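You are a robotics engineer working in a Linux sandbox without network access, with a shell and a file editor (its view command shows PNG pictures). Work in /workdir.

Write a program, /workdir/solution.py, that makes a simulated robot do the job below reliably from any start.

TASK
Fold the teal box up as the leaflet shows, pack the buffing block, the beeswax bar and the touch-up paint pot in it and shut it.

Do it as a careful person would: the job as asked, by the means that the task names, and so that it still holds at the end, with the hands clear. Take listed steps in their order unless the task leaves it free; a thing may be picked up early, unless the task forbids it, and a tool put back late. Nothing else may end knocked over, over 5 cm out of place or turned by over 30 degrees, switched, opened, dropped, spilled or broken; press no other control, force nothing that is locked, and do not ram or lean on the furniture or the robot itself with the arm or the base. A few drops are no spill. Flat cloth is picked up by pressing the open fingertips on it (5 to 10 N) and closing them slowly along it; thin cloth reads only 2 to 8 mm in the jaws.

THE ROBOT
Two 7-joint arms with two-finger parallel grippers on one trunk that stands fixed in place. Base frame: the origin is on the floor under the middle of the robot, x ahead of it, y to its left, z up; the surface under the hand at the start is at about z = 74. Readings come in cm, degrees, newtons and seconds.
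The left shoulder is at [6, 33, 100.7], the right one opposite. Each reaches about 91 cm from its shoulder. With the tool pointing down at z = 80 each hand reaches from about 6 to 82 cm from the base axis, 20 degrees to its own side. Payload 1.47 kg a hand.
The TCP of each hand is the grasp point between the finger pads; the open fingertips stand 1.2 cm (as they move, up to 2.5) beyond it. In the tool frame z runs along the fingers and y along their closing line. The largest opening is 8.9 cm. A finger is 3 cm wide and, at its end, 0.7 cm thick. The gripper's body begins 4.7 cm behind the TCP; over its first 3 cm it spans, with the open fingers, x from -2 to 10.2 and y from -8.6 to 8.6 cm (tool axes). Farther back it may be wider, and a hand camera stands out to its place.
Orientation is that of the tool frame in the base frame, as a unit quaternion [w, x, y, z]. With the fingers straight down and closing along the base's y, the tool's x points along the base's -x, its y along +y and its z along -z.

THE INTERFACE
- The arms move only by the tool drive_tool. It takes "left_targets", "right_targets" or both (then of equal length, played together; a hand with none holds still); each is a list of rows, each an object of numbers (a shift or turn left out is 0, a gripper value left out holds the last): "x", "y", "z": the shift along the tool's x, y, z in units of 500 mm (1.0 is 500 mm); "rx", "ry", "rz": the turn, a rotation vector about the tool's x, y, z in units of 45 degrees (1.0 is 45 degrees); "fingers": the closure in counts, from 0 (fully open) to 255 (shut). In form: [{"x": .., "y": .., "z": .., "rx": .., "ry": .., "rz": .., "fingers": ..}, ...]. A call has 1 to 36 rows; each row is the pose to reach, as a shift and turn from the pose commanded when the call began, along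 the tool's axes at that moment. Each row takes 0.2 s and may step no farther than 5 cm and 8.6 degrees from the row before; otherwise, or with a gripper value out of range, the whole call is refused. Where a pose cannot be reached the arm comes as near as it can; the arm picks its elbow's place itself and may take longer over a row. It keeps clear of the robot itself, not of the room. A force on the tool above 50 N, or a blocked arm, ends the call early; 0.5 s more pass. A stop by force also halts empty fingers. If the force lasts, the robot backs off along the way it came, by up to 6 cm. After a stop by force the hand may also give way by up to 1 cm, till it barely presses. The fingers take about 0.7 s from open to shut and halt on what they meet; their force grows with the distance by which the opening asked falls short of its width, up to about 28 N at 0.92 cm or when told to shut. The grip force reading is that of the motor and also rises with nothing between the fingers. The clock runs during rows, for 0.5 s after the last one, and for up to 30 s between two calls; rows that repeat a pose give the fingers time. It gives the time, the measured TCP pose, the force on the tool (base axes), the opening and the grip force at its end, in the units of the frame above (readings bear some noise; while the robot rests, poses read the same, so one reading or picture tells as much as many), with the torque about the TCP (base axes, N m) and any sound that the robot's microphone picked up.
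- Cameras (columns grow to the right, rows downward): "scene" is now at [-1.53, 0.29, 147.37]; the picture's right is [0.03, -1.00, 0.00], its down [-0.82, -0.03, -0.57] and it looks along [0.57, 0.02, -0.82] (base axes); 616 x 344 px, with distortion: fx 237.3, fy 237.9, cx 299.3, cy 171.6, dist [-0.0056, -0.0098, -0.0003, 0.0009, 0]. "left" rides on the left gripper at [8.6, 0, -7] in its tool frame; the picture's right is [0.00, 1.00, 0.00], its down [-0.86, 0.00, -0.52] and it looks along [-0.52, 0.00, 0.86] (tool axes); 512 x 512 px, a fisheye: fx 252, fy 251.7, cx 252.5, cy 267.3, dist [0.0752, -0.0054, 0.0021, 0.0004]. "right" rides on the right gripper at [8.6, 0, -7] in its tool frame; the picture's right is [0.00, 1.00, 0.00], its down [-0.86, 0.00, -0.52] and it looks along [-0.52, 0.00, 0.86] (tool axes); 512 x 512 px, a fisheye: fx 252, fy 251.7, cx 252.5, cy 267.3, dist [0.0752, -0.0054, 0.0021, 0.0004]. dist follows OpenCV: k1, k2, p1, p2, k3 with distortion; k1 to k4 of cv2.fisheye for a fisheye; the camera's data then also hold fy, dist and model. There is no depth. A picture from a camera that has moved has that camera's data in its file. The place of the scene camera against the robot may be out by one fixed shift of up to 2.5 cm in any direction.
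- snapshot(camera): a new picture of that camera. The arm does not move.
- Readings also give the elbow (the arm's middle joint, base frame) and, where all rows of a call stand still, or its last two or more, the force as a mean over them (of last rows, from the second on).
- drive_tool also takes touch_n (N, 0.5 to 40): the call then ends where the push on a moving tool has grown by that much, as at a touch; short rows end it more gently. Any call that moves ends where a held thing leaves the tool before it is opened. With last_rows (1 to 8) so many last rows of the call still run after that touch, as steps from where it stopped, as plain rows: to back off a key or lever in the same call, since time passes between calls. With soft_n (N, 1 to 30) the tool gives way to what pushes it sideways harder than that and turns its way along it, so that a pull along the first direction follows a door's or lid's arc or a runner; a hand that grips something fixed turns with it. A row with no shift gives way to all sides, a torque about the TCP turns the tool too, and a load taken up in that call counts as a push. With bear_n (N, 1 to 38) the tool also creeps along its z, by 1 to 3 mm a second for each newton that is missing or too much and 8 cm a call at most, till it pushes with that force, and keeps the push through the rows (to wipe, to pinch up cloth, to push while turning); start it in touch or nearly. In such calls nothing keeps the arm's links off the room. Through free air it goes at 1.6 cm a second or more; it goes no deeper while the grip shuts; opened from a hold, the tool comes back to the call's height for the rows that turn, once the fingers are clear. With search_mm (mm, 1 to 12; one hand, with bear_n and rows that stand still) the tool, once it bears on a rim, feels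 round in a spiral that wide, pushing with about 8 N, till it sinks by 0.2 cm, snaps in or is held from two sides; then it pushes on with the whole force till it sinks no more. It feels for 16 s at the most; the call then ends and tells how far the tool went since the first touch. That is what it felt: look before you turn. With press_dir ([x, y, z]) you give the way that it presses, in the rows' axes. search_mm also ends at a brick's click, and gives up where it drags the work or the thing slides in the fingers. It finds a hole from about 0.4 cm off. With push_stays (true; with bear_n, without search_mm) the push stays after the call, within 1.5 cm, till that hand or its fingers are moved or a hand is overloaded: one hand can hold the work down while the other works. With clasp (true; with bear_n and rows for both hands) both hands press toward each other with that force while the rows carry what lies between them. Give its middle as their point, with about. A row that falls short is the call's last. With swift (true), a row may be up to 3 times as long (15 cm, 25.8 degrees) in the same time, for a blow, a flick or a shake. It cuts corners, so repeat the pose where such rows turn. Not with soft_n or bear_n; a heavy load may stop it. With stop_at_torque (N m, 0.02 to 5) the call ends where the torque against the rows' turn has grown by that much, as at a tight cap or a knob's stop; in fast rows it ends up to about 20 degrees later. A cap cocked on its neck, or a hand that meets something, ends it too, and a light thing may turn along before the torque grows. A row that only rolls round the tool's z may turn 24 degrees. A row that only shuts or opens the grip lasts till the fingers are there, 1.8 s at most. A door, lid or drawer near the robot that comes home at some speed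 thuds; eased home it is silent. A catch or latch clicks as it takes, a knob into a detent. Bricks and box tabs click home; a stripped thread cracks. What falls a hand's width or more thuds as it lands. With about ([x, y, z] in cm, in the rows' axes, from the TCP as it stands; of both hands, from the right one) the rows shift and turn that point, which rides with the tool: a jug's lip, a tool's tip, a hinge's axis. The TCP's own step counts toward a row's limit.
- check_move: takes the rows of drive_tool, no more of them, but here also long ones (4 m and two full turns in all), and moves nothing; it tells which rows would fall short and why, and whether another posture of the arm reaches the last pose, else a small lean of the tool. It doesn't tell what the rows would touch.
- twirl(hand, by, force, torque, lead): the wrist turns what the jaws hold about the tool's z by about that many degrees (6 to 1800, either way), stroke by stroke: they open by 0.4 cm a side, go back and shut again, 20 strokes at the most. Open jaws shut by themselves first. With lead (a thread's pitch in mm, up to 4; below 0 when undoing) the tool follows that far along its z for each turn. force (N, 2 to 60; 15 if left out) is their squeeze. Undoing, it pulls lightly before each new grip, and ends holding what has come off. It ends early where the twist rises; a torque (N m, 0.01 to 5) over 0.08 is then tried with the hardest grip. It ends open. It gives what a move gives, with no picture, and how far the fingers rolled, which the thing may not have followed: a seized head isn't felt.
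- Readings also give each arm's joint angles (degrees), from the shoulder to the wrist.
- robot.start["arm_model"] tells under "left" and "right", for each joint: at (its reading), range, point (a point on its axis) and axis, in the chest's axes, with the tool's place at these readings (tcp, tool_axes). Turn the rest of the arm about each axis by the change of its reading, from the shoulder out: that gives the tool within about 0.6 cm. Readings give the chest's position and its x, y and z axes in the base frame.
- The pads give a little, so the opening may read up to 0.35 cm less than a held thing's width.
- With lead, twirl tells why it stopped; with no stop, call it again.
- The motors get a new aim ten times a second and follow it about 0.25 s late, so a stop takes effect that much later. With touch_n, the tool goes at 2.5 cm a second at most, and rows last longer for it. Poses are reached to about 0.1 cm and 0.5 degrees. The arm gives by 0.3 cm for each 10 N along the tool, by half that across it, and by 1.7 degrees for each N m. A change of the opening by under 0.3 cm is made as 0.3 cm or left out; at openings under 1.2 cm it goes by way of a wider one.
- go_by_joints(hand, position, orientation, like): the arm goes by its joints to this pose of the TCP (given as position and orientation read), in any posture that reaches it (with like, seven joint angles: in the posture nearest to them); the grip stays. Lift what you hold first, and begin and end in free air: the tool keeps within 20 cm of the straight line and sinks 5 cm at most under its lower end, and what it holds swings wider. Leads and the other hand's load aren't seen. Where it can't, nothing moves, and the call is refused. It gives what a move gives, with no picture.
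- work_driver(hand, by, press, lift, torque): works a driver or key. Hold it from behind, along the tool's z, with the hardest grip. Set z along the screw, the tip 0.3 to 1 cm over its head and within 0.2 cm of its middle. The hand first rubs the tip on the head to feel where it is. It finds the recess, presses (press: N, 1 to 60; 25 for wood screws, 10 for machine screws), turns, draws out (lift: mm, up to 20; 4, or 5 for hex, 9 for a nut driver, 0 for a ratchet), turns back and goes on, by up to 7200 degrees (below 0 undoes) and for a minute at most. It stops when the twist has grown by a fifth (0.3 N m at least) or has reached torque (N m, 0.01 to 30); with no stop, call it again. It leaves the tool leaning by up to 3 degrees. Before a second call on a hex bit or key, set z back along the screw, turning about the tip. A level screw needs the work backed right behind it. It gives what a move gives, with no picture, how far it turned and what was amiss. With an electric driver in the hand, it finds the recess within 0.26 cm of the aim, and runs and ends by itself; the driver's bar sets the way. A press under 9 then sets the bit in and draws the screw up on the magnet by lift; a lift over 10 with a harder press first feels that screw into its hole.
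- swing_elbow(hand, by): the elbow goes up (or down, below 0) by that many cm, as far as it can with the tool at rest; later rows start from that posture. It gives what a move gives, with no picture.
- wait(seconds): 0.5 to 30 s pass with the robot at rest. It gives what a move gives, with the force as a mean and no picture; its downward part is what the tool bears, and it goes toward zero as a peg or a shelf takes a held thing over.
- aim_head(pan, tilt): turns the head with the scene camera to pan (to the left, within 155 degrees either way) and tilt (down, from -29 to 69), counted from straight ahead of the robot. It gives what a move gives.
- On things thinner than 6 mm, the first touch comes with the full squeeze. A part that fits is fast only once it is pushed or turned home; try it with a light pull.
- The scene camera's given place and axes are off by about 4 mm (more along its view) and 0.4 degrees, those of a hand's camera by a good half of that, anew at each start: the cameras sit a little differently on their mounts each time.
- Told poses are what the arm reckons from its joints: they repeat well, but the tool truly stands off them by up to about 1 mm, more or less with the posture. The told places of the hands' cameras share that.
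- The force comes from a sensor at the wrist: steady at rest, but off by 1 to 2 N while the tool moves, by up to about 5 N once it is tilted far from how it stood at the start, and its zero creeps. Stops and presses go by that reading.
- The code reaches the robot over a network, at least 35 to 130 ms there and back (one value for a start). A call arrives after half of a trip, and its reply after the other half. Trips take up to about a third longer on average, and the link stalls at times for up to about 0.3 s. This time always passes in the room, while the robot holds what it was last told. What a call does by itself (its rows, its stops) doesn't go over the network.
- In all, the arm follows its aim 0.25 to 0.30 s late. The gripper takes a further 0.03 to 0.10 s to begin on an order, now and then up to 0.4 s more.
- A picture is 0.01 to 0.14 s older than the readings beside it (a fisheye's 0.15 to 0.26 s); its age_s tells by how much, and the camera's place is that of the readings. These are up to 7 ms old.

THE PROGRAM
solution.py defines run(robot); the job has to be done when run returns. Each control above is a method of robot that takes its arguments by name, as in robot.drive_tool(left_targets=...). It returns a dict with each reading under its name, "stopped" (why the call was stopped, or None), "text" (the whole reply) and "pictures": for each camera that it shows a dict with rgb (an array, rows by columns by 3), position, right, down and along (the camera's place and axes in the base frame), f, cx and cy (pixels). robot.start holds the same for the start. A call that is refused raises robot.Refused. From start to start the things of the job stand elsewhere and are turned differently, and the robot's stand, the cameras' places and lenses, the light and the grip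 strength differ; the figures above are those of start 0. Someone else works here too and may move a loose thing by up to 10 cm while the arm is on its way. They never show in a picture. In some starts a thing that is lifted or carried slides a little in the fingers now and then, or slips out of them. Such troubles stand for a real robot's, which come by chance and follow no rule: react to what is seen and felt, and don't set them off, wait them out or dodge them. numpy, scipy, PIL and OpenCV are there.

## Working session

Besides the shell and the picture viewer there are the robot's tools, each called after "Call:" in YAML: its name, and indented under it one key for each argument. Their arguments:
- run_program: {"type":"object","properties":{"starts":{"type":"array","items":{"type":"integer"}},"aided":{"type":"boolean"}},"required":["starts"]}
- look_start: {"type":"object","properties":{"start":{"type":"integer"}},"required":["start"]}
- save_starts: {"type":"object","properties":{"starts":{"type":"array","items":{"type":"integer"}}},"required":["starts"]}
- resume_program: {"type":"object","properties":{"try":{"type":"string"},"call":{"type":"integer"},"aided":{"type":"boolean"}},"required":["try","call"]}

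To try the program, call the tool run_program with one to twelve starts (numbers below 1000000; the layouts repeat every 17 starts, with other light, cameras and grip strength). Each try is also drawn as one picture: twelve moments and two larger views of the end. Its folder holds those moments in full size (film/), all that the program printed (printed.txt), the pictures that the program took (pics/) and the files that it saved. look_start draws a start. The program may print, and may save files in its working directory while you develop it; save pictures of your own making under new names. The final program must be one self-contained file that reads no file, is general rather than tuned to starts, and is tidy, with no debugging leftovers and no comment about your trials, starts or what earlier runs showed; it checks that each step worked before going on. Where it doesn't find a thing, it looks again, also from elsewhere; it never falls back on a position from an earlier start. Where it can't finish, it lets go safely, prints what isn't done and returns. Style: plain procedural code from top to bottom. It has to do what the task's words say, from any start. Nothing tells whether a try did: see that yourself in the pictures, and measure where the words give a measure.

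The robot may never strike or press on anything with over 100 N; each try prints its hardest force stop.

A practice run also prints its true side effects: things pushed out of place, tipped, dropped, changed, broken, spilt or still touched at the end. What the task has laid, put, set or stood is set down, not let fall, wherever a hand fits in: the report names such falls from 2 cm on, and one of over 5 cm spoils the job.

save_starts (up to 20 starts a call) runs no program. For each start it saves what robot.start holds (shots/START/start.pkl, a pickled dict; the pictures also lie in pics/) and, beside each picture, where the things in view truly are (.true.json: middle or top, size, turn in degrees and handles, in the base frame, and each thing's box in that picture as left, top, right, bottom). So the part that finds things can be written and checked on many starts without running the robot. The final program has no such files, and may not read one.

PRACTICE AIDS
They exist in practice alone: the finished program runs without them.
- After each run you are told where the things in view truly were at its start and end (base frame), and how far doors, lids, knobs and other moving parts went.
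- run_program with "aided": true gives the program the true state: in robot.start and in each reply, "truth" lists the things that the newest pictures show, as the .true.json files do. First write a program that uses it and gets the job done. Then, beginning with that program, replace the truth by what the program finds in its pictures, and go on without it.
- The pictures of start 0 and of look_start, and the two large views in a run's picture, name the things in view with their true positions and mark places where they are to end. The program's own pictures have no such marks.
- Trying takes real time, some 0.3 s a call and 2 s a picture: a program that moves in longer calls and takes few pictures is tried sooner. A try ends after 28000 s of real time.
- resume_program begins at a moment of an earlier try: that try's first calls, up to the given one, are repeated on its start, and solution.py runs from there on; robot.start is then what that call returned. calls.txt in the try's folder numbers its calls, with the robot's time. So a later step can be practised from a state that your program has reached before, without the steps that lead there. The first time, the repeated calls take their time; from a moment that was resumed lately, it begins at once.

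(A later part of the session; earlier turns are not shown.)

```bash
cd /workdir && cat src/c_see.py src/c_goods.py src/c_look.py
```

```text
# ---------------------------------------------------------------- seeing

def blank_panels():
    """All panels: parent, crease point, crease axis, points round the outline and their outward normals."""
    panels = {}
    for name, (parent, crease, outward, outline) in HALF_BLANK.items():
        for hand in HANDS if '*' in name else ['right']:
            mirror = np.array([SIDE[hand], 1, 0])
            corners = np.array([(x, y, 0) for x, y in outline])
            if '*' not in name:
                corners = np.vstack([corners, corners[::-1] * [-1, 1, 0]])
            points, normals = [], []
            for a, b in zip(corners, np.roll(corners, -1, axis=0)):
                length = np.linalg.norm(b - a)
                for k, share in enumerate(np.linspace(0, 1, int(length / 0.8) + 2, endpoint=False)):
                    points.append(a + share * (b - a))
                    normals.append(np.cross(b - a, [0, 0, 1]) / length * (k > 0))
            panels[name.replace('*', hand)] = (
                parent and parent.replace('*', hand), np.array([*crease, 0]) * mirror,
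                np.cross(np.array([*outward, 0]) * mirror, [0, 0, 1]), points * mirror, normals * mirror)
    return panels


PANELS = blank_panels()


def folded_panels(place, folds):
    """Each panel's rotation and shift from the flat blank into the base frame."""
    frames = {None: (turn([0, 0, place[2]]), to_base([0, 0, CARD / 2], place))}
    for name, (parent, crease, axis, _, _) in PANELS.items():
        rotation, shift = frames[parent]
        if folds[name]:
            bend = turn(axis * folds[name])
            rotation, shift = rotation @ bend, shift + rotation @ (crease - bend @ crease)
        frames[name] = rotation, shift
    return frames


def make_view(hand, picture):
    """A hand camera's picture, balanced on the gripper's white body, with its teal and its wood marked."""
    rgb = cv2.GaussianBlur(picture['rgb'].astype(np.float32), (0, 0), 0.8)
    white = np.median(rgb[-45:-15, 190:320].reshape(-1, 3), axis=0)
    rgb *= white.mean() / white
    cyan = (rgb[..., 1] + rgb[..., 2]) / 2 - rgb[..., 0]
    hue = cyan / (rgb.sum(axis=2) + 30)
    return dict(picture, hand=hand, rgb=rgb, cyan=cyan, teal=hue > 0.08, wood=hue < -0.04)


def camera(view, mounts=None):
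    """The camera's place and its axes (as columns), corrected for how it sits on its mount."""
    mount = (mounts or now['mounts'])[view['hand']]
    axes = np.column_stack([view['right'], view['down'], view['along']])
    return view['position'] + axes @ mount[:3], axes @ turn(mount[3:])


def project(view, points, mounts=None):
    place, axes = camera(view, mounts)
    seen = (points - place) @ axes
    radius = np.hypot(seen[..., 0], seen[..., 1]) + 1e-9
    angle = np.arctan2(radius, seen[..., 2])
    angle *= np.polyval([*view['dist'][3::-1], 1], angle ** 2)
    return seen[..., :2] * (angle / radius)[..., None] * [view['f'], view['fy']] + [view['cx'], view['cy']]


def sample(image, pixels):
    pixels = pixels.astype(np.float32)
    return cv2.remap(image.astype(np.float32), pixels[..., 0], pixels[..., 1], cv2.INTER_LINEAR)


def faces(view, frames):
    """The outline of the face that each panel shows to the camera."""
    outlines = []
    for name, panel in PANELS.items():
        rotation, shift = frames[name]
        facing = np.sign((view['position'] - shift) @ rotation[:, 2])
        outlines.append((panel[3] + [0, 0, facing * CARD / 2]) @ rotation.T + shift)
    return outlines


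def silhouette(view, frames):
    mask = np.zeros(view['teal'].shape, np.uint8)
    outlines = faces(view, frames)
    pixels = np.round(project(view, np.vstack(outlines)) * 8).astype(np.int32)
    for polygon in np.split(pixels, np.cumsum([len(outline) for outline in outlines])[:-1]):
        cv2.fillPoly(mask, [polygon], 1, shift=3)
    return mask > 0


def agreement(views, place, folds):
    """Teal pixels less wood pixels that the box would cover."""
    frames = folded_panels(place, folds)
    masks = [silhouette(view, frames) for view in views]
    return sum(np.count_nonzero(mask & view['teal']) - np.count_nonzero(mask & view['wood'])
               for mask, view in zip(masks, views))


def climb(views, place):
    """Shift and turn the box from a rough place until it covers the most teal."""
    best = agreement(views, place, now['folds'])
    for step in (3, 1.5, 0.7):
        moved = True
        while moved:
            moved = False
            for change in np.vstack([np.diag([1, 1, 4]), np.diag([-1, -1, -4])]) * step:
                score = agreement(views, place + change, now['folds'])
                if score > best:
                    best, place, moved = score, place + change, True
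    return best, place


def table_map(view, image, height=0.0):
    """An image laid onto a level plane, in half-centimetre cells, and the cells' x and y."""
    x, y = np.meshgrid(np.arange(10, 100, 0.5), np.arange(-50, 70, 0.5), indexing='ij')
    return sample(image, project(view, np.dstack([x, y, np.full_like(x, now['table'] + height)]))), x, y


def search_box(views):
    """Find the box anywhere on the table, starting from the largest teal patch."""
    teal = False
    for view in views:
        seen, x, y = table_map(view, view['teal'])
        teal = teal | (seen > 0.5)
    count, labels, stats, _ = cv2.connectedComponentsWithStats(teal.astype(np.uint8))
    if count < 2 or stats[1:, cv2.CC_STAT_AREA].max() < 500:
        raise Trouble('the box is not in view')
    patch = labels == 1 + stats[1:, cv2.CC_STAT_AREA].argmax()
    places = [np.array([x[patch].mean() + 5 * sin(yaw), y[patch].mean() - 5 * cos(yaw), yaw])
              for yaw in range(-180, 180, 20)]
    places.sort(key=lambda place: -agreement(views, place, now['folds']))
    now['box'] = max((climb(views, place) for place in places[:5]), key=lambda found: found[0])[1]


def match_edges(view, reach):
    """For the model's silhouette points: which lie near a teal-to-wood edge, that edge's pixels and normals,
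    and the share of the points in sight that found one."""
    frames = folded_panels(now['box'], now['folds'])
    points = np.vstack(faces(view, frames))
    outward = np.vstack([panel[4] @ frames[name][0].T for name, panel in PANELS.items()])
    along = np.vstack([np.cross([0, 0, 1], panel[4]) @ frames[name][0].T for name, panel in PANELS.items()])
    pixels = project(view, points)
    normals = (project(view, points + 0.1 * along) - pixels)[:, ::-1] * [1, -1]
    normals *= np.sign(np.sum(normals * (project(view, points + 0.1 * outward) - pixels), axis=1))[:, None]
    normals /= np.linalg.norm(normals, axis=1)[:, None] + 1e-9
    offsets = np.arange(-reach - 3, reach + 3.1, 0.5)
    lines = pixels[:, None] + normals[:, None] * offsets[:, None]
    covered, teal, wood, cyan = (sample(image, lines) for image in
                                 (silhouette(view, frames), view['teal'], view['wood'], view['cyan']))
    middle = len(offsets) // 2
    on_rim = (covered[:, middle + 5:middle + 14].max(axis=1) < 0.5) & (covered[:, middle - 5] > 0.5)
    step = (cyan[:, 3:-9] - cyan[:, 9:-3]) * (teal[:, :-12] > 0.5) * (wood[:, 12:] > 0.5)
    weight = np.maximum(step - 0.7 * step.max(axis=1)[:, None], 0) * (
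        np.abs(np.arange(step.shape[1]) - step.argmax(axis=1)[:, None]) < 5)
    found = on_rim & (step.max(axis=1) > 0)
    in_sight = on_rim & ((wood[:, middle - 5] > 0.5) | (teal[:, middle + 5] > 0.5) | found)
    offset = (weight[found] @ offsets[6:-6]) / weight[found].sum(axis=1)
    return found, pixels[found] + normals[found] * offset[:, None], normals[found], in_sight


def fit_box(views, loose=(), mounts=False):
    """Fit the box's place, the loose creases and, if asked, the cameras' mounts to the edges seen.
    Gives the share of the outline in sight that fits."""
    first = np.concatenate([now['box'], [now['folds'][name] for name in loose],
                            *(now['mounts'][hand] for hand in HANDS if mounts)])
    spread = np.array([2, 2, 8] + [2] * len(loose) + [0.05, 0.05, 0.05, 0.06, 0.06, 0.06] * 2 * mounts)
    bounds = np.array([8, 8, 30] + [10] * len(loose) + [1.2] * 12 * mounts)

    def unpack(values):
        return (values[:3], dict(now['folds'], **dict(zip(loose, values[3:]))),
                dict(zip(HANDS, values[-12:].reshape(2, 6))) if mounts else now['mounts'])

    def errors(values):
        place, folds, mounted = unpack(values)
        frames = folded_panels(place, folds)
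        return np.concatenate([(values - first) / spread * 0.5] + [
            np.sum((project(view, np.vstack(faces(view, frames))[found], mounted) - pixels) * normals, axis=1)
            for view, (found, pixels, normals, _) in zip(views, matches)])

    values, old_mounts = first, now['mounts']
    for reach in (14, 8, 4, 4):
        matches = [match_edges(view, reach) for view in views]
        values = least_squares(errors, values, bounds=(first - bounds, first + bounds), loss='soft_l1',
                               f_scale=reach / 6, x_scale=spread, max_nfev=8).x
        now['box'], now['folds'], now['mounts'] = unpack(values)
    fitting = np.count_nonzero(np.abs(errors(values)[len(values):]) < 2.5)
    share = fitting / max(sum(match[3].sum() for match in matches), 40)
    if share < 0.8:
        now['mounts'] = old_mounts
    return share


def good_score(view, name, centre, size, cell, angles, height):
    """The best place for a good's top within size cm of centre: score, x, y and the way of its long side.
    The score is how much brighter than its surroundings the top is, all round."""
    length, width, _, _ = GOODS[name]
    span = np.arange(-size - 5, size + 5, cell)
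    x, y = np.meshgrid(centre[0] + span, centre[1] + span, indexing='ij')
    pixels = project(view, np.dstack([x, y, np.full_like(x, now['table'] + height)]))
    rgb = sample(view['rgb'], pixels)
    light = np.log(rgb[..., 0] + rgb[..., 1] + 20)
    yellow = (rgb[..., 0] - rgb[..., 2]) / (rgb.sum(axis=2) + 20)
    allowed = (np.hypot(x - centre[0], y - centre[1]) < size) & (pixels[..., 1] < 400)
    reach = np.arange(-int(5 / cell), int(5 / cell) + 1) * cell
    kx, ky = np.meshgrid(reach, reach, indexing='ij')
    best = (-1, 0, 0, 0)
    for angle in angles if length > width else [0]:
        u, v = kx * cos(angle) + ky * sin(angle), ky * cos(angle) - kx * sin(angle)
        if length > width:
            sides = [(s * u - length / 2, abs(v) < width / 2 - 0.2) for s in (-1, 1)]
            sides += [(s * v - width / 2, abs(u) < length / 2 - 0.2) for s in (-1, 1)]
        else:
            sides = [(np.hypot(u, v) - width / 2, part) for part in (u > abs(v), -u > abs(v), v > abs(u), -v > abs(u))]
        contrasts = []
        for outside, part in sides:
            inner, outer = (np.maximum(0.25 - abs(outside + shift), 0) * part for shift in (0.25, -0.25))
            contrasts.append(cv2.filter2D(light, -1, inner / inner.sum() - outer / outer.sum()))
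        core = (abs(u) < length / 2 - 0.7) & (abs(v) < width / 2 - 0.7)
        is_white = cv2.filter2D(yellow, -1, core / core.sum()) < 0.065
        score = (0.7 * np.min(contrasts, axis=0) + 0.3 * np.mean(contrasts, axis=0))
        score *= allowed & (is_white != (name == 'buffing block'))
        k = score.argmax()
        best = max(best, (score.flat[k], x.flat[k], y.flat[k], angle))
    return best


def spot_goods(view, centre, size, support):
    """The x, y and angle of each good that lies within size cm of centre, on a support of about that height."""
    candidates = []
    for name, (_, _, height, _) in GOODS.items():
        _, x, y, angle = good_score(view, name, centre, size + 3, 0.25, range(0, 180, 8), support + height)
        candidates.append((*good_score(view, name, (x, y), 1, 0.1, angle + np.arange(-8, 9, 1.5), support + height), name))
    found = {}
    for score, x, y, angle, name in sorted(candidates, reverse=True):
        if score > 0.22 and all(np.hypot(x - other[0], y - other[1]) > 2.8 for other in found.values()):
            found[name] = np.array([x, y, angle])
    return {name: place for name, place in found.items() if np.linalg.norm(place[:2] - centre) < size}
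def take_view(hand):
    return make_view(hand, now['robot'].snapshot(camera=hand)['pictures'][hand])


def views_from(poses):
    """Take a picture from each pose. An elbow that has drifted is put back, so that the arms do not meet."""
    move({hand: [pose] for hand, pose in poses.items()})
    for hand, pose in poses.items():
        if abs(now['reply'][hand + '_joint angles'][2] - ELBOW_OUT[hand]) > 20:
            take_posture(hand, pose, ELBOW_OUT[hand])
    pause(0.5)
    return [take_view(hand) for hand in poses]


def box_points():
    frames = folded_panels(now['box'], now['folds'])
    return np.vstack([panel[3] @ frames[name][0].T + frames[name][1] for name, panel in PANELS.items()])


def beside_box(shift, height):
    """Poses left and right of the box from which both cameras see all of it."""
    low, high = box_points().min(axis=0), box_points().max(axis=0)
    place = [*(low + high)[:2] / 2, -90]
    across = min((high[1] - low[1]) / 2, 15)
    return {hand: tip(across * SIDE[hand], shift, height, 90 - 90 * SIDE[hand], (12 * SIDE[hand], 0), place=place)
            for hand in HANDS}


def over_table(x=46):
    """Poses from which both cameras see the whole table."""
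    z = now['table'] + 34
    return {'left': np.array([x, 26, z, 90, 0, 14, 0]), 'right': np.array([x, -16, z, -90, 0, -10, 0])}


def scan_creases(views, names):
    """Set each of these creases to the angle at which the box covers the most teal and the least wood."""
    for name in names:
        angles = np.arange(-18, 121, 6)
        scores = [agreement(views, now['box'], dict(now['folds'], **{name: angle})) for angle in angles]
        now['folds'][name] = angles[np.argmax(scores - 2 * np.abs(angles - now['folds'][name]))]


def find_flat_blank(mounts=False):
    """Look at the table from above, from several places if need be, until the flat blank is found."""
    raise_hands(12)
    for x in (46, 56, 50):
        views = views_from(over_table(x))
        try:
            search_box(views)
        except Trouble:
            continue
        if fit_box(views, mounts=mounts) > 0.7:
            return views
    raise Trouble('the flat box is not to be seen')


def look(unknown=(), loose=(), guesses=({},), ahead=0):
    """Measure the box's place and the angles of some creases: unknown ones, and loose ones known roughly.
    Each guess is a set of angles that the creases may have come to."""
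    height = max(box_points()[:, 2].max() - now['table'] + 4, 15)
    raise_hands(height - 1)
    guesses = [dict(now['folds'], **guess) for guess in guesses]
    for attempt, (shift, rise) in enumerate(((0, 0), (-6, 8), (4, 14))):
        views = views_from(beside_box(ahead + shift, height + rise))
        fits = []
        for guess in guesses:
            now['folds'] = dict(guess)
            if attempt:
                search_box(views)
            fits.append((*climb(views, now['box']), now['folds']))
        _, now['box'], now['folds'] = max(fits, key=lambda fit: fit[0])
        for _ in range(2):
            now['box'] = climb(views, now['box'])[1]
            scan_creases(views, [*unknown, *loose] if attempt else unknown)
            share = fit_box(views, [*unknown, *loose])
        if share > 0.7:
            return views
    raise Trouble('the box does not look as it should')


def calibrate():
    """Find how the hand cameras sit on their mounts, from more views of the flat blank with the wrists turned."""
    x, y, _ = to_base(MIDDLE)
    place = [min(x - 1, 50), min(y, 22), -90]
    views = []
    for out, heading, lean in (13, -90, 12), (12, 0, 10), (16, 90, 25):
        views += views_from({hand: tip(out * SIDE[hand], 0, 16, 90 + heading * SIDE[hand], (lean * SIDE[hand], 0),
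                                       place=place) for hand in HANDS})
    fit_box(views, mounts=True)
```

```bash
cd /workdir && cat src/d_place.py src/e_fold.py
```

```text
# ---------------------------------------------------------------- laying the blank straight

WORK_YAW = -82


def measure_room(views):
    """Find the table's front edge, the foot of the leaflet, and how far the goods and their board reach left."""
    table, paper = False, False
    for view in views:
        bright = view['rgb'].mean(axis=2)
        white = ~view['wood'] & ~view['teal'] & (bright > 0.85 * np.median(bright[view['wood']]))
        blank = silhouette(view, folded_panels(now['box'], now['folds'])).astype(np.uint8)
        white &= cv2.dilate(blank, np.ones((11, 11), np.uint8)) == 0
        white[420:] = False
        seen, x, y = table_map(view, view['wood'] | view['teal'])
        table, paper = table | (seen > 0.5), paper | (table_map(view, white)[0] > 0.5)
    now['edge'] = x[np.argmax(table[:, (y[0] > -25) & (y[0] < 55)].mean(axis=1) > 0.7), 0]
    paper = (paper & (x > now['edge'] + 40) & (y > -30)).astype(np.uint8)
    paper = cv2.morphologyEx(paper, cv2.MORPH_CLOSE, np.ones((5, 5), np.uint8))
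    count, labels, stats, _ = cv2.connectedComponentsWithStats(paper)
    sheets = [k for k in range(1, count) if stats[k, cv2.CC_STAT_AREA] > 300]
    now['far'] = x[np.isin(labels, sheets)].min() if sheets else now['edge'] + 52
    now['right'] = max(now['goods'][name][1] for name in GOODS) + 8


def free_place(yaw):
    """Where the blank, turned so, lies clear of the leaflet and leaves a finger's room beside the board."""
    outline = (np.vstack([panel[3] for panel in PANELS.values()]) - MIDDLE) @ turn([0, 0, yaw]).T
    middle = [max(min(max(now['edge'] + 21, 49), now['far'] - 2.5 - outline[:, 0].max()), 45.5),
              max(17, now['right'] + 4.5 - outline[:, 1].min()), 0]
    return np.array([*(middle - turn([0, 0, yaw]) @ MIDDLE)[:2], yaw])


def feel_table():
    """Touch the blank's base to make sure of the table's height."""
    move({'left': [tip(0, 0, 12, 90 - now['box'][2]), tip(0, 0, 2, 90 - now['box'][2])]})
    if move({'left': [shifted('left', z=-4)]}, step=0.3, touch_n=3):
        raise Trouble('the table is not where it should be')
    error = felt_tip('left')[2] - CARD
    if abs(error) > 0.25:
        now['table'] += error


def drag_blank(way):
    """Slide the blank with a light press of both hands. The fingers slip a little, so they go farther."""
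    def both(along, z):
        place = [*(now['box'][:2] + along * way), -90]
        return {hand: tip(7.5 * SIDE[hand], 0, z, 90 - 90 * SIDE[hand], place=place) for hand in HANDS}
    move({hand: [both(0, 12)[hand], both(0, 1)[hand]] for hand in HANDS})
    move({hand: [both(0, -0.08)[hand]] for hand in HANDS}, step=0.5)
    move({hand: [both(1.2, -0.08)[hand]] for hand in HANDS}, step=1.2)


def turn_blank():
    """Hold the blank lightly between two fingers on opposite edges and carry it toward its working place."""
    start, wanted = now['box'], wrap(WORK_YAW - now['box'][2])
    choices = [(abs(np.clip(slant + wanted, -50, 50) - slant), way, slant)
               for way in (0, 90, 180, 270) for slant in [wrap(start[2] + way + 90)] if abs(slant) <= 52]
    _, way, slant = max(choices)
    total = np.clip(slant + wanted, -50, 50) - slant
    half, middle = (23.75, MIDDLE) if way % 180 else (13.45, [0, 2, 0])
    away = start - free_place(start[2])

    def finger(hand, share, clearance, z):
        place = free_place(start[2] + share * total) + away * max(1 - 2 * share, 0)
        x, y, _ = middle + SIDE[hand] * (half + 1.45 + clearance) * np.array([cos(way), sin(way), 0])
        return tip(x, y, z, way + 90 + 90 * SIDE[hand], place=place)
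    move({hand: [finger(hand, 0, 1, z) for z in (12, 1)] for hand in HANDS})
    move({hand: [finger(hand, 0, 1, 0.02), finger(hand, 0, -0.22, 0.02)] for hand in HANDS}, step=0.4)
    move({hand: [finger(hand, share, -0.22, 0.02) for share in np.linspace(0.1, 1, 19)] for hand in HANDS}, step=1.5)
    move({hand: [finger(hand, 1, 1, z) for z in (0.02, 12)] for hand in HANDS}, step=2)


def lay_blank_straight():
    """Bring the blank, with its lid away from the robot, to where both hands can work on it."""
    for _ in range(10):
        way = (free_place(now['box'][2]) - now['box'])[:2]
        if abs(wrap(WORK_YAW - now['box'][2])) < 5 and np.abs(way).max() < 1.5 and way[0] < 0.8:
            return
        try:
            if way[0] < -1.5 or way[1] > 1.5:
                drag_blank(np.array([min(way[0], 0), max(way[1], -0.5 * way[0], 0)]))
            else:
                turn_blank()
        except Trouble as trouble:
            print('moving the blank:', trouble)
        find_flat_blank()
    raise Trouble('the blank could not be laid straight')


# ---------------------------------------------------------------- folding

# Panels that are lifted by their edge: the hand that does it, a point of the crease, the way outward,
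# the width, how hard the edge is squeezed, and the place and lean of the hand that holds the card down.
EDGES = {
    'left side': ('left', (-8.65, 0), 180, 4.8, 0.5, (4, 0), (12, 0)),
    'right side': ('right', (8.65, 0), 0, 4.8, 0.5, (-4, 0), (-12, 0)),
    'front wall': ('right', (4.7, -7.4), 270, 10.3, 0.35, (0, 4.2), (0, 15)),
    'left wing': ('left', (-8.2, 20.3), 180, 4.0, 0.65, (4, 20.3), (12, 0)),
    'right wing': ('right', (8.2, 20.3), 0, 4.0, 0.65, (-4, 20.3), (-12, 0)),
    'flap': ('left', (0, 26.05), 90, 3.95, 0.8, (0, 16), (0, -22)),
}


def hold_beside(name):
    hand, _, way, _, _, spot, lean = EDGES[name]
    heading = {0: 180, 90: 0, 180: 0, 270: 90}[way]
    hold_down(OTHER[hand], *spot, heading, lean)


def at_crease(name, out, z):
    """The pose that puts the foot of the fingers' flat side so far out from a panel's crease, at height z."""
    _, (x, y), way, *_ = EDGES[name]
    return tip(x + (out + 1.45) * cos(way), y + (out + 1.45) * sin(way), z, 90 if way == 270 else way)


def lift_edge(name, top):
    """Press the fingers' flat side against a panel's edge, so that it sticks there, and swing it up."""
    hand, _, _, width, squeeze, *_ = EDGES[name]
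    move({hand: [at_crease(name, width + 1, z) for z in (12, 2, 0.5, -0.15, -0.15)]})
    move({hand: [at_crease(name, width - 1.5 * squeeze, -0.15)]}, step=0.2)
    angles = np.array([5, 15, 25, 35, 45, top])
    radii = width - squeeze * np.array([1.85, 2.15, 2.15, 1.95, 1.45, 0.95])
    move({hand: [at_crease(name, r * cos(angle), r * sin(angle)) for r, angle in zip(radii, angles)]}, step=0.35)


def overfold(name, top, seconds):
    """Bend a panel well past where it is to stay, since card springs back by about half."""
    hand, _, _, width, *_ = EDGES[name]
    radius = 0.7 * width

    def on_face(angle):
        return at_crease(name, radius * cos(angle) + 0.15 * sin(angle), 0.1 + radius * sin(angle) - 0.15 * cos(angle))
    hold_beside(name)
    if now['folds'][name] < 25:
        lift_edge(name, 58)
    else:
        move({hand: [at_crease(name, width + 0.5, z) for z in (12, 1)]})
        move({hand: [at_crease(name, width * cos(angle), width * sin(angle) - 1.4) for angle in (35, 45, 60)]}, step=0.7)
    angles = np.linspace(75, top, 8)
    move({hand: [on_face(angle) for angle in [*angles, top, top]]}, step=0.6)
    pause(seconds)
    move({hand: [on_face(angle) for angle in angles[::-1]] + [at_crease(name, width, 3)]}, step=1.5)


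def crease(name, top, seconds, rest):
    """Fold a panel until it stays at about the rest angle by itself."""
    ears = [ear for ear, panel in PANELS.items() if panel[0] == name]
    for _ in range(5):
        try:
            overfold(name, top, seconds)
            now['folds'].update({ear: -22 for ear in ears}, **{name: rest})
        except Trouble as trouble:
            print(f'folding the {name}:', trouble)
        look([name], ears)
        if now['folds'][name] > rest - 15:
            return
    raise Trouble(f'the {name} does not stay folded')


def fold_ear(hand, end, top):
    """Sweep the front (-1) or back (1) ear of that hand's side into the box, round its crease."""
    def on_ear(angle, z=1.35, clearance=0.0):
        behind = 1.45 * abs(cos(angle)) + 0.7 * abs(sin(angle)) + 0.15 + clearance
        return tip(SIDE[hand] * (8.65 - 3.6 * sin(angle) + behind * cos(angle)),
                   end * (7.07 + 3.6 * cos(angle) + behind * sin(angle)), z, 90 - 90 * SIDE[hand])
    move({hand: [on_ear(-30, 8, 1), on_ear(-30, 1.35, 1)]})
    move({hand: [on_ear(angle) for angle in [*np.linspace(-30, top, 14), top, top]]}, step=1)
    move({hand: [on_ear(angle) for angle in np.linspace(top, 55, 8)] + [on_ear(55, 8)]}, step=2)


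def fold_ears(hand):
    """Fold both ears of one side in, and push that side upright again."""
    side, ears = f'{hand} side', {-1: f'{hand} front ear', 1: f'{hand} back ear'}
    for _ in range(4):
        try:
            hold_beside(side)
            for end, ear in ears.items():
                if now['folds'][ear] < 55:
                    fold_ear(hand, end, 174 if end < 0 else 180)
                    now['folds'][ear] = 90
            move({hand: [at_crease(side, out, z) for out, z in ((2.4, 8), (2.4, 2.5), (0, 2.5), (0, 2.5), (2.4, 2.5))]})
        except Trouble as trouble:
            print(f'folding the {hand} ears:', trouble)
        look(ears.values(), [side], ahead=-6)
        if min(now['folds'][ear] for ear in ears.values()) >= 55:
            return
    raise Trouble(f'the {hand} ears do not stay folded')


def raise_front():
    for _ in range(8):
        try:
            hold_beside('front wall')
            lift_edge('front wall', 70)
            move({'right': [at_crease('front wall', 4.6, 11.5), at_crease('front wall', 11.5, 11.5)]})
            now['folds']['front wall'] = 26
        except Trouble as trouble:
            print('lifting the front wall:', trouble)
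        look(['front wall'], ['wall top', 'inner wall'])
        if now['folds']['front wall'] > 17:
            return
    raise Trouble('the front wall does not come up')


def roll_front():
    """Push the front wall upright, and bend the inner wall over its top, with the shut fingers."""
    def finger(y, z, lean):
        return tip(1.5, y, z, 0, (0, -lean))
    move({'right': [finger(-19.5, 12, 0), finger(-19.5, 2, 0)]})
    rise = [finger(-7.4 - 10.3 * cos(angle) + 2 * sin(lean) - 1.25 * cos(lean) + 0.4 * (angle == 90),
                   0.15 + 10.3 * sin(angle) - 2 * cos(lean) - 1.25 * sin(lean), lean)
            for angle, lean in ((25, 0), (35, 4), (45, 9), (60, 15), (75, 15), (90, 15))]
    over = [finger(-7.4 + 3.5 * sin(angle) - behind * cos(angle), 5.05 + 3.5 * cos(angle) + behind * sin(angle), 15)
            for angle in (20, 45, 70, 90, 105) for behind in [0.15 + 0.7 * abs(cos(angle + 15))]]
    move({'right': rise + over + [finger(-5, 7, 15), finger(-9, 11, 15)]}, step=0.8)


def pinch_front():
    """Reach over the front wall, draw the inner wall down and pinch both together. Tells whether they met."""
    def near_pad(y, z, lean, gap=4.4):
        return tip(1.5, y, z, 0, (0, -lean), gap, (0, gap / 2))
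    move({'right': [near_pad(-18, 11, 10), near_pad(-18, 6.5, 10), near_pad(-15, 6.5, 20)]})
    move({'right': [near_pad(*point) for point in ((-13, 6, 25), (-11, 4.4, 31), (-9, 4.2, 31), (-7.6, 4.1, 30),
                                                  (-7.55, 3.5, 20), (-7.55, 2.5, 12), (-7.55, 1.6, 8))]}, step=0.5)
    for z, lean, gap in ((1.0, 4, 3.7), (0.6, 2, 3.1), (0.15, 0, 3.1), (0.2, 0, 2.7), (0.25, 0, 2.3), (0.3, 0, 1.9),
                         (0.35, 0, 1.5), (0.4, 0, 1.1)):
        move({'right': [near_pad(-7.55, z, lean, gap)] * 3}, step=0.5)
    for z in (0.4, 1.0, 1.6, 0.6):
        move({'right': [np.array([*near_pad(-7.55, z, 0, 1)[:6], 0])] * 4}, step=0.3)
        met = opening('right') < 1.3
        if met:
            break
    move({'right': [near_pad(-9.06, 1, 0, 4)] * 4})
    move({'right': [near_pad(-9.06, 6.5, 8, 4), near_pad(-11, 10, 8, 4)]})
    return met


def press_wall_top(x):
    move({'right': [tip(x, -6.95, z, 0) for z in (12, 5.8)]})
    move({'right': [tip(x, -6.95, z, 0) for z in (4.2, 4.2, 5.8)]}, step=0.2)


def lock_front():
    """Roll the front wall over the ears and press its tabs home."""
    for _ in range(4):
        met = False
        try:
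            hold_beside('front wall')
            roll_front()
            met = pinch_front()
        except Trouble as trouble:
            print('rolling the front wall:', trouble)
        now['folds'].update(zip(('front wall', 'wall top', 'inner wall'), (90, 85, 95) if met else (50, 55, 35)))
        look(['front wall'], [] if met else ['wall top', 'inner wall'])
        if now['folds']['front wall'] > 78:
            break
    else:
        raise Trouble('the front wall does not stay up')
    now['folds'].update({name: 90 for name in PANELS if 'side' in name or 'front' in name})
    look()
    for x in (1.5, -4.7, 4.7):
        if now['clicks'] < 2:
            press_wall_top(x)
    if now['clicks'] < 2:
        print('the tabs were not both heard to click')


def grip_front(x=0.0, lean=0.0):
    """Take the front wall in the right hand."""
    move({'right': [tip(x, -7.07, z, 0, (lean, 0), 5) for z in (12, 8, 2.1)]})
    move({'right': [shifted('right', gap=0)] * 3})
    if not 0.6 < opening('right') < 1.4:
        raise Trouble('the front wall is not between the fingers')


def move_box(goal):
    """Slide and turn the box by its front wall to a place where the next step is within reach."""
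    for _ in range(4):
        if np.all(np.abs(now['box'] - goal) < [2, 2, 6]):
            return
        try:
            move({'left': [np.array([goal[0], goal[1] + 35, now['table'] + 26, 90, 0, 0, 0])]})
            grip_front()
            move({'right': [tip(0, -7.07, 2, 0, place=place) for place in np.linspace(now['box'], goal, 12)]}, step=1)
            now['box'] = np.array(goal, float)
        except Trouble as trouble:
            print('moving the box:', trouble)
        look()
    raise Trouble('the box could not be moved')


def lift_lid_by_wing():
    """Swing the lid and the back wall up by the left wing."""
    def on_wing(wall, lid=0, gap=0.0, up=0.0):
        lean = max(30 - wall - lid, -35)
        point = [0, 7.4, 0.15] + turn([wall, 0, 0]) @ ([-8.1, 4.8, 0] + turn([lid, 0, 0]) @ [0, 8.3, 1.3])
        return np.array([*tip(*(point + turn([-lean, 0, 0]) @ [0, 0, up]), 90, (5, lean))[:6], gap])
    start = now['folds']['back wall'], now['folds']['lid']
    move({'left': [on_wing(*start, 4, up) for up in (12, 5, 0)] + [on_wing(*start)] * 3})
    if not 0.15 < opening('left') < 0.7:
        raise Trouble('the wing is not between the fingers')
    move({'left': [on_wing(*angles) for angles in np.linspace(start, [78, 0], 7)]}, step=1.5)
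    pause(3)
    move({'left': [on_wing(angle) for angle in (65, 52, 40)]}, step=1.5)
    move({'left': [on_wing(40, 0, 4)] * 3 + [on_wing(40, 0, 4, 6)]})


def raise_back():
    """Crease the back wall, so that it stays up with the lid far enough for a finger to get beneath."""
    for _ in range(5):
        try:
            grip_front(3, 25)
            lift_lid_by_wing()
            now['folds']['back wall'] = 32
        except Trouble as trouble:
            print('raising the back wall:', trouble)
        look(['back wall', 'lid'], ['flap'])
        if now['folds']['back wall'] > 22:
            return
    raise Trouble('the back wall does not stay up')


def fold_box():
    for hand in HANDS:
        crease(f'{hand} side', 158, 30, 90)
    for hand in HANDS:
        fold_ears(hand)
    raise_front()
    lock_front()
    y = free_place(WORK_YAW)[1]
    move_box([35, y, WORK_YAW])
    for hand in HANDS:
        crease(f'{hand} wing', 185, 10, 97)
    move_box([max(40, now['edge'] + 11), y, 0])
    crease('flap', 115, 0.5, 55)
    raise_back()
```

```bash
cd /workdir && cat src/f_pack.py src/g_run.py; cat dev/wrap.py dev/mk2.py dev/brief.py dev/sub.py
```

```text
# ---------------------------------------------------------------- packing

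TABLE = (0, 0, 0)
BEFORE_BOX = -13.8
WALLS = [((0, -7.1), (17.6, 1), 0), ((-8.65, 0), (0.4, 15), 0), ((8.65, 0), (0.4, 15), 0), ((0, 17), (17.6, 20), 0)]


def view_over(x, y, z):
    """A picture of that spot from the right hand, with the elbow turned away from the wall beside the table."""
    pose = tip(x + 4, y, z, 0, gap=8.87, place=TABLE)
    take_posture('right', pose, np.interp(x, (33, 47), (35, -15)))
    move({'right': [pose] * 4})
    return take_view('right')


def find_good(name):
    """Look for a good where it was last seen, else all over the table, and measure it from close above."""
    raise_hands(12)
    last = [(*now['goods'][name][:2], 14, 13)] if name in now['goods'] else []
    for x, y, z, size in last + [(45, -15, 30, 30), (55, -8, 24, 22), (35, -15, 24, 22), (40, 8, 24, 20)]:
        for _ in range(3):
            support = CARD if np.hypot(*(now['box'][:2] - [x, y])) < 17 else BOARD
            place = spot_goods(view_over(x, y, z), (x, y), size, support).get(name)
            if place is None:
                break
            now['goods'][name] = place
            if z < 15 and np.hypot(place[0] - x, place[1] - y) < 4:
                return
            x, y, z, size = *place[:2], 14, 8
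    raise Trouble(f'the {name} is not to be seen')


def footprint(name):
    """A good as seen from above, in the box frame: middle, size and turn."""
    x, y, angle = now['goods'][name]
    return to_box([x, y, 0])[:2], GOODS[name][:2], angle - now['box'][2]


def overlap(rectangle, others):
    return sum(cv2.intersectConvexConvex(cv2.boxPoints(rectangle), cv2.boxPoints(other))[0] for other in others)


def other_goods(name):
    return [footprint(other) for other in now['goods'] if other != name]


def choose_grip(name, misses):
    """The grip that keeps the fingers clearest of the walls and the other goods, or the next best after each miss.
    Gives its place and heading, the width gripped, the opening, and whether it is the plain one across the middle."""
    middle, (length, width), angle = footprint(name)
    if length == width:
        choices = [(0, heading, width, play) for play in (2, 1.2) for heading in (0, -90, 45, -45)]
    else:
        choices = [(0, angle, width, play) for play in (2, 1.2)]
        choices += [choice for shift in (0, 1, -1) for choice in
                    [(0.6 * shift, angle + 90, length, 1.6), (1.8 * shift, angle, width, 1.6)]]
    grips = []
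    for shift, heading, span, play in choices:
        spot = middle + shift * np.array([cos(heading), sin(heading)])
        crowding = (overlap((spot, (3.4, span + play + 3.6), heading), WALLS)
                    + overlap((spot, (3.2, span + play + 1.8), heading), other_goods(name)))
        grips.append((round(crowding), len(grips), spot, wrap(heading, 180), span, span + play, not shift and span == width))
    return sorted(grips)[misses % len(grips)][2:]


def pick_up(name, misses):
    """Feel for the surface on both sides of a good, and grip it just above. Tells whether the grip is the plain one."""
    spot, heading, span, gap, plain = choose_grip(name, misses)
    move({'right': [tip(*spot, z, heading, gap=gap) for z in (10, 6)]})
    move({'right': [tip(*spot, -0.4, heading, gap=gap)]}, step=0.4, touch_n=3)
    grip = tip(*spot, max(felt_tip('right')[2], 0) + 0.3, heading, gap=span)
    move({'right': [np.array([*grip[:6], gap])] * 2 + [np.array([*grip[:6], 0])] * 4})
    if not -0.6 < opening('right') - span < 0.4:
        raise Trouble('it is not between the fingers')
    return plain


def free_spot(name):
    """A spot before the box with room for the fingers all round."""
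    return min([(x, BEFORE_BOX) for x in (0, 7, -6, 14)], key=lambda spot: overlap((spot, (9, 9), 0), other_goods(name)))


def set_down():
    """Lower what the right hand holds until it is borne, and let go. Gives the fingertips' height there."""
    move({'right': [shifted('right', z=-0.3 - felt_tip('right')[2])]}, step=0.4, touch_n=4)
    height = felt_tip('right')[2]
    move({'right': [shifted('right', z=0.1, gap=min(opening('right') + 1, 8.87))] * 4})
    move({'right': [shifted('right', z=12 - height)]}, step=3)
    return height


def carry(name, x, y):
    """Carry the good, low over the table and high over the box's walls, to a spot of the box frame, and set it down."""
    near = np.abs(felt_tip('right')[:2]).max() < 13
    path = [shifted('right', z=(7 if near else 5) - felt_tip('right')[2])]
    path += [tip(x, BEFORE_BOX, z, 0) for z in (5, 7) if not near] + [tip(x, y, 7, 0), tip(x, y, 3.8, 0)]
    width = opening('right')
    try:
        move({'right': path}, step=2.5, loaded=True)
    finally:
        now['goods'][name] = now['pose']['right'][[0, 1, 3]]
    if opening('right') < width - 1:
        raise Trouble('it slipped out of the fingers')
    if set_down() > 2:
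        raise Trouble('it came down on something')


def goods_in_box():
    """Look into the box. Tells for each good that lies there whether it is at its place."""
    seen = spot_goods(look(loose=['back wall', 'lid'])[1], now['box'][:2], 9, CARD)
    now['goods'].update(seen)
    return {name: np.linalg.norm(middle - GOODS[name][3]) < 1.1 and abs(wrap(angle, 180)) * (length > width) < 12
            for name in seen for middle, (length, width), angle in [footprint(name)] if np.abs(middle).max() < 7}


def pack_goods():
    """Put in one good after the other. One that lies in the box, but was not set down at its place, comes first.
    One that can only be gripped awkwardly is set down before the box and taken anew."""
    waiting, misses, set_in = list(GOODS), dict.fromkeys(GOODS, 0), set()
    for _ in range(24):
        name = waiting[0]
        set_in.discard(name)
        try:
            find_good(name)
            misses[name] += 1
            plain = pick_up(name, misses[name] - 1)
            misses[name] = 0
            carry(name, *(GOODS[name][3] if plain else free_spot(name)))
            set_in.add(name)
        except Trouble as trouble:
            print(f'packing the {name}:', trouble)
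        inside = goods_in_box()
        waiting = [name for name in inside if not (inside[name] and name in set_in)]
        waiting += [name for name in GOODS if name not in inside]
        if not waiting:
            return
    raise Trouble(f'the {waiting[0]} is not at its place in the box')


# ---------------------------------------------------------------- shutting

def before_front(y, z, lean):
    """The right hand's pose with the back of its fingertips at that point, facing the box."""
    return tip(0, y, z, 0, (0, -lean), spot=(0, -0.7))


def behind_lid(y, z, lean):
    """The left hand's pose with the foot of its fingers' flat side at that point, behind the lid."""
    return tip(0, y, z, 90, (0, lean), spot=(-1.45, 0))


def lid_point(angle, along):
    """The y and z of the lid's outside, so far from its crease, when it is ajar by that angle."""
    return np.array([7.4 - along * cos(angle) + 0.15 * sin(angle), 4.95 + along * sin(angle) + 0.15 * cos(angle)])


def astride_lid(angle, fold, along, up=0.0):
    """The right hand's pose with one fingertip on the lid and the other on the flap, so far from its crease."""
    far = lid_point(angle, 11)
    near = lid_point(angle, 13.95) + along * np.array([-cos(fold - angle), -sin(fold - angle)])
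    y, z = far - near
    return tip(0, *((far + near) / 2 + [0, up]), 0, (0, -np.degrees(np.arctan2(z, y))), np.hypot(y, z))


def swing_lid_over():
    """The left hand pushes the lid up and over from behind, while the right one backs the front wall.
    If the lid's crease has gone soft, the back wall is pushed up by its own edge."""
    def at_lid_end(angle, away=0.0):
        lean = np.interp(angle, (45, 75), (30, 20))
        y, z = 18.6 * np.array([cos(angle), sin(angle)]) - 5 * np.array([sin(lean), cos(lean)])
        return behind_lid(7.4 + y + away, max(z, 2), lean)
    wall, lid = now['folds']['back wall'], now['folds']['lid']
    start = min(wall + 0.75 * lid, 70)
    move({'right': [before_front(-10, 12, 30), before_front(-9, 3, 48), before_front(-7.6, 3, 48)]}, step=2)
    move({'left': [behind_lid(20, 22, 0), behind_lid(33, 20, 10), at_lid_end(start, 7)]})
    move({'left': [at_lid_end(angle) for angle in np.linspace(start, 87 if lid < 22 else 70, 7)]}, step=1)
    if lid >= 22:
        angles = np.linspace(max(wall, 30), 88, 6)
        move({'left': [behind_lid(7.3 + 4.8 * cos(angle), 4.8 * sin(angle) - 1, 20) for angle in angles]}, step=1)
    move({'left': [behind_lid(*lid_point(angle, 4), 20) for angle in (88, 65, 45, 23)]}, step=0.5)


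def tuck_flap():
    """The right hand takes the lid over, and pinches the flap in and down while the left one backs the box."""
    move({'right': [before_front(-11, 4, 48), before_front(-13, 12, 20), astride_lid(23, 45, 3.6, 3)]}, step=2)
    move({'right': [astride_lid(21, 45, 3.6)]}, step=0.5)
    move({'left': [behind_lid(y, z, 6) for y, z in ((6, 9), (9.5, 8), (9.5, 4.1), (7.4, 4.1))]}, step=1)
    for stage in (22, 75, 3), (22, 97, 2.8), (22, 116, 2.8), (17, 120, 2.3), (12, 120, 1.7):
        move({'right': [astride_lid(*stage)] * 2}, step=0.3)
    for angle, gap, lean in (9, 3.1, 22), (7, 3.7, 12), (5, 4.4, 5), (2, 5.2, 5), (-1, 5.2, 5):
        move({'right': [tip(0, *lid_point(angle, 11), 0, (0, -lean), gap, (0, -gap / 2))] * 2}, step=0.3)
        if felt_force('right')[2] > 12:
            raise Trouble('the flap does not go in')
    move({'left': [shifted('left', y=2)], 'right': [shifted('right', z=3)]}, step=0.4)


def shut_box():
    shut = {'back wall': 88, 'lid': 91, 'flap': 88, 'left wing': 90, 'right wing': 90}
    sprung = dict(now['folds'], **{'back wall': 46, 'lid': 50, 'flap': 50})
    for _ in range(4):
        try:
            swing_lid_over()
            tuck_flap()
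        except Trouble as trouble:
            print('shutting the lid:', trouble)
        look(loose=['back wall', 'lid', 'flap'], guesses=[shut, sprung, {}])
        if now['folds']['back wall'] + now['folds']['lid'] > 172:
            return
    raise Trouble('the lid does not stay shut')
# ---------------------------------------------------------------- the job

def get_ready(robot):
    now.update(robot=robot, reply=robot.start, table=74.0, box=np.array([50.0, 15.0, -90.0]), clicks=0,
               goods={}, folds={name: 0 for name in PANELS},
               mounts={hand: np.zeros(6) for hand in HANDS}, pose={hand: np.zeros(7) for hand in HANDS})
    now['pose'] = {hand: measured(hand) for hand in HANDS}


def survey():
    """Find the blank, the goods and the room there is to work in."""
    for hand, pose in over_table().items():
        take_posture(hand, pose, ELBOW_OUT[hand])
    views = find_flat_blank(mounts=True)
    now['goods'] = spot_goods(views[1], (50, -17), 28, BOARD)
    for name in GOODS:
        if name not in now['goods']:
            find_good(name)
    measure_room(views)
    calibrate()
    feel_table()


def let_go():
    """Set down what may be held, and take the hands clear."""
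    if opening('right') > 2 and now['pose']['right'][6] == 0:
        set_down()
    raise_hands(22)


def run(robot):
    get_ready(robot)
    steps = [('find the things', survey), ('lay the blank straight', lay_blank_straight),
             ('fold the box', fold_box), ('pack the goods', pack_goods), ('shut the box', shut_box)]
    for k, (_, step) in enumerate(steps):
        try:
            step()
        except (Trouble, robot.Refused) as trouble:
            print(f'Stopped, because {trouble}. Not done:', ', '.join(what for what, _ in steps[k:]))
            break
    else:
        print('The box is folded, packed and shut.')
    try:
        let_go()
    except (Trouble, robot.Refused) as trouble:
        print('The hands could not be taken clear:', trouble)

# ================= dev wrapper
import pickle, base64, time, traceback
from PIL import Image
np.set_printoptions(precision=2,suppress=True,linewidth=200)
D={'truth':{},'last':{}}
def print(*a):
    with open('log.txt','a') as f: f.write(' '.join(str(x) for x in a)+'\n')
SH={'left side':'LS','right side':'RS','left front ear':'LF','right front ear':'RF','left back ear':'LB','right back ear':'RB','front wall':'FW','wall top':'WT','inner wall':'IW','back wall':'BW','lid':'LID','left wing':'LW','right wing':'RW','flap':'FL'}
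def note(r):
    for t in r.get('truth') or []:
        D['truth'][t['name'].replace('teal box ','').replace('lid wing','wing').replace('lid flap','flap')]=t
def extra(r):
    return ' | '.join(l for l in r['text'].split('\n') if 'as much as was asked' not in l and not l.startswith(('time','left_','right_','chest','head','left joints','right joints','stops so far')))
def fmt(v,n=1): return '('+','.join(f'{x:.{n}f}' for x in v)+')'
def _ext(q,e):
    a=(turn([0,0,q[0]])@turn([0,q[1],0])@turn([0,0,q[2]]))[1,1]; return e[1]-9*abs(a)-4.5*np.sqrt(1-a*a)
class Proxy:
    def __init__(s,r): s.r=r; s.start=r.start; s.Refused=r.Refused
    def __getattr__(s,k):
        def call(**kw):
            r=getattr(s.r,k)(**kw); D['n']+=1; note(r)
            if 'right_elbow' in r: D['elbow']=0 if D['n']<2 else min(D.get('elbow',0),_ext(r['right_joint angles'],r['right_elbow']))
            if k in('drive_tool','go_by_joints') and extra(r) and (D.get('verbose') or not('left the tool' in extra(r) and 'pinch_front' in str(traceback.extract_stack()))): print('   !',D['n'],extra(r).replace('the commanded pose is now the measured one','').replace(', approached as far as the arm can','').replace(' (1 is at the shoulder)','').replace('(the readings are from after the stop)','')[:230],fmt(r['left_wrist_force'],0),fmt(r['right_wrist_force'],0))
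            if k=='snapshot': pickle.dump(({c:dict(p) for c,p in r['pictures'].items()},r.get('truth'),{a:b for a,b in now.items() if a not in('robot','reply')}),open(f'v{D["n"]:03d}.pkl','wb'))
            return r
        return call
def show(tag,*hs):
    T=D['truth']; L=D['last']; s=f'{D["n"]:3d} {tag:10s}'
    for k,v in SH.items():
        if k in T and abs(T[k]['now']-L.get(k,0))>1.9: s+=f' {v}={T[k]["now"]:.0f}'; L[k]=T[k]['now']
    b=T.get('teal box')
    if b:
        d=to_box(b['centre']); e=wrap(b['yaw']-now['box'][2])
        if max(abs(d[0]),abs(d[1]),abs(e)/6,abs(d[2]-.15),b['tilt']/10)>.16: s+=f' off={fmt(d)},{e:.1f},t{b["tilt"]}'
    for h in hs: s+=f' {h[0]}:{fmt(felt_tip(h))}F{fmt(felt_force(h),0)}'+(f'o={opening(h)}' if opening(h)>0.05 else '')
    print(s)
def trace(name,before=None,after=None):
    f=globals()[name]
    def g(*a,**k):
        if before: before(*a,**k)
        r=f(*a,**k)
        if after: after(r,*a,**k)
        return r
    globals()[name]=g
def _fit(r,*a,**k): D['share']=r
trace('fit_box',after=_fit)
def _look(r,unknown=(),loose=(),*a,**k):
    T=D['truth']; show(f'look {D["share"]:.2f} '+' '.join(f'{SH[n]}~{now["folds"][n]:.0f}'+(f'/{T[n]["now"]:.0f}' if n in T else '') for n in [*unknown,*loose]))
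trace('look',after=_look)
trace('find_flat_blank',after=lambda r,**k: show(f'found {D["share"]:.2f} {fmt(now["box"])}'))
def _move(r,paths,*a,**k):
    n=traceback.extract_stack()[-3].name
    if D.get('verbose') and n not in('raise_hands','views_from','hold_down'): show(n[:10],*(HANDS if D.get('both') else paths))
trace('hold_down',after=lambda r,h,*a,**k: D.get('verbose') and show('hold',h))
trace('move',after=_move)
def _packed(r):
    T=D['truth']; print('   packed',' '.join(n[-3:]+'+-'[not ok]+fmt(footprint(n)[0]) for n,ok in r.items()),'true',' '.join(n[-3:]+fmt(to_box(T[n]['centre']))+(f"t{T[n]['tilt']}" if T[n]['tilt'] else '') for n in GOODS if n in T and abs(to_box(T[n]['centre'])[1])<18))
trace('goods_in_box',after=_packed)
def _found(r,n):
    T=D['truth']; print(f'{D["n"]:3d} find {n[-3:]}',fmt(now['goods'][n]),'true',fmt([*T[n]['centre'],T[n]['yaw'],T[n]['tilt']]) if n in T else '')
trace('find_good',after=_found)
trace('choose_grip',after=lambda r,*a: r[4] or print('    grip',fmt(r[0]),round(r[1]),r[2]))
trace('calibrate',after=lambda r: show(f'calib {D["share"]:.2f} '+' '.join(fmt(m,2) for m in now['mounts'].values())))
trace('measure_room',after=lambda r,v: print('    room',now['edge'],now['far'],round(now['right'],1),{n[-3:]:fmt(p) for n,p in now['goods'].items()}))
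trace('take_posture',before=lambda h,p,t: D.update(q=now['reply'][h+'_joint angles']),after=lambda r,h,p,t: D.get('post') and h=='right' and print(f'    posture {D["q"][2]:.0f}>{t:.0f}',fmt(now['reply'][h+'_joint angles'][:3],0)))
def run(robot):
    D['n']=CALL; note(robot.start); robot=Proxy(robot); get_ready(robot)
    if STATE: now.update(pickle.loads(base64.b64decode(STATE)))
    try:
        for stage in STAGES:
            D['verbose']=stage[0]=='+'; stage=stage.lstrip('+'); t0=time.process_time()
            exec(stage,globals())
            e=D.pop("elbow",0); print(f'== {D["n"]} {stage[:7]} {fmt(now["box"],0)}'+(f' elbow={e:.0f}' if e<-43.5 else ''))
            pickle.dump({k:v for k,v in now.items() if k not in('robot','reply')},open(f'state{D["n"]}.pkl','wb'))
    except Exception as e:
        print('FAILED',D['n'],repr(e),[f.name for f in traceback.extract_tb(e.__traceback__)][2:] if isinstance(e,Trouble) else traceback.format_exc()[-700:]); print([now['reply'][h+'_joint angles'] for h in HANDS])
#!/usr/bin/env python3
# usage: mk2.py [run@call] stage... ('+stage' = verbose; file.py = extra code)
import sys,glob,base64,os
os.chdir('/workdir'); a=sys.argv[1:]; state,call='',0
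if '@' in a[0]:
    r,c=a.pop(0).split('@'); call=int(c); d=glob.glob(f'runs/{r}' if '_' in r else f'runs/{r}*')[0]
    import pickle
    raw=open(f'{d}/state{c}.pkl','rb').read() if os.path.exists(f'{d}/state{c}.pkl') else pickle.dumps(pickle.load(open(f'{d}/v{call:03d}.pkl','rb'))[2])
    state=base64.b64encode(raw).decode(); print(d,call)
ex=''.join(open(f).read() for f in a if f.endswith('.py')); a=[x for x in a if not x.endswith('.py')]
ALL=['survey()','lay_blank_straight()',"crease('left side',158,30,90)","crease('right side',158,30,90)","fold_ears('left')","fold_ears('right')",'raise_front()','lock_front()',"move_box([35,free_place(WORK_YAW)[1],WORK_YAW]);crease('left wing',185,10,97)","crease('right wing',185,10,97)","move_box([max(40,now['edge']+11),free_place(WORK_YAW)[1],0])","crease('flap',115,0.5,55)",'raise_back()','pack_goods()','shut_box()']
import re
a=[y for x in a for m in [re.fullmatch(r'(\+?)(\d*):(\d*)',x)] for y in ([m[1]+s for s in ALL[int(m[2] or 0):int(m[3] or 99)]] if m else [x])]
src='\n'.join(open(f).read().rstrip('\n')+'\n\n' for f in sorted(glob.glob('src/*.py')))
open('solution.py','w').write(src+ex+f'\nSTATE={state!r}\nCALL={call}\nSTAGES={a!r}\n'+open('dev/wrap.py').read())
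compile(open('solution.py').read(),'s','exec')
#!/usr/bin/env python3
"""brief logs of the last N runs: only what is unusual"""
import sys,glob,re
n=int(sys.argv[1]); ds=sorted(glob.glob('/workdir/runs/*/'),key=lambda d:[int(x) for x in re.findall(r'\d+',d)])
ds=[d for d in ds if glob.glob(d+'log.txt')][-n:]
for d in ds:
    print('####',d[14:-1]); L=open(d+'log.txt').read().split('\n'); blk=[]; marks=[]
    for l in L:
        if l.startswith('=='):
            st=l.split()[2]; marks.append(l.split()[1])
            looks=[x for x in blk if ' look ' in x or ' found ' in x]
            usual={'zz':0,'survey(':1,'lay_bla':5,'lock_fr':2,'pack_go':3,'move_bo':2}.get(st,1)
            odd=len(looks)>usual or any(float(re.search(r'(look|found) ([\d.]+)',x)[2])<0.8 for x in looks) or any(('!' in x and 'click' not in x and 'left the tool' not in x) or re.match(r'[a-zA-Z]',x) for x in blk)
            odd|=any(abs(int(a)-int(b))>9 for x in looks for a,b in re.findall(r"(?<!BW)~(-?\d+)/(-?\d+)",x))
            if odd: print('\n'.join(x[:190] for x in blk)); print(l)
            else:
                for x in blk:
                    if 'posture' in x or 'room' in x or (st=='shut_bo' and ' look ' in x): print(x[:110])
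                if 'elbow' in l: print(l)
            blk=[]
        elif l: blk.append(l)
    print('\n'.join(x[:300] for x in blk[-25:])) if blk else 0
    print('marks',' '.join(f'{i+1}@{m}' for i,m in enumerate(marks)))
def sub(f,a,b):
    f=[x for x in __import__('glob').glob('/workdir/src/'+f+'*')][0]
    s=open(f).read(); assert s.count(a)==1,(f,a,s.count(a)); open(f,'w').write(s.replace(a,b))
def cut(f,a,b,new):
    """replace from marker a up to (not including) marker b (None = end)"""
    f=[x for x in __import__('glob').glob('/workdir/src/'+f+'*')][0]
    s=open(f).read(); i=s.index(a); j=s.index(b,i+1) if b else len(s); open(f,'w').write(s[:i]+new+s[j:])
```

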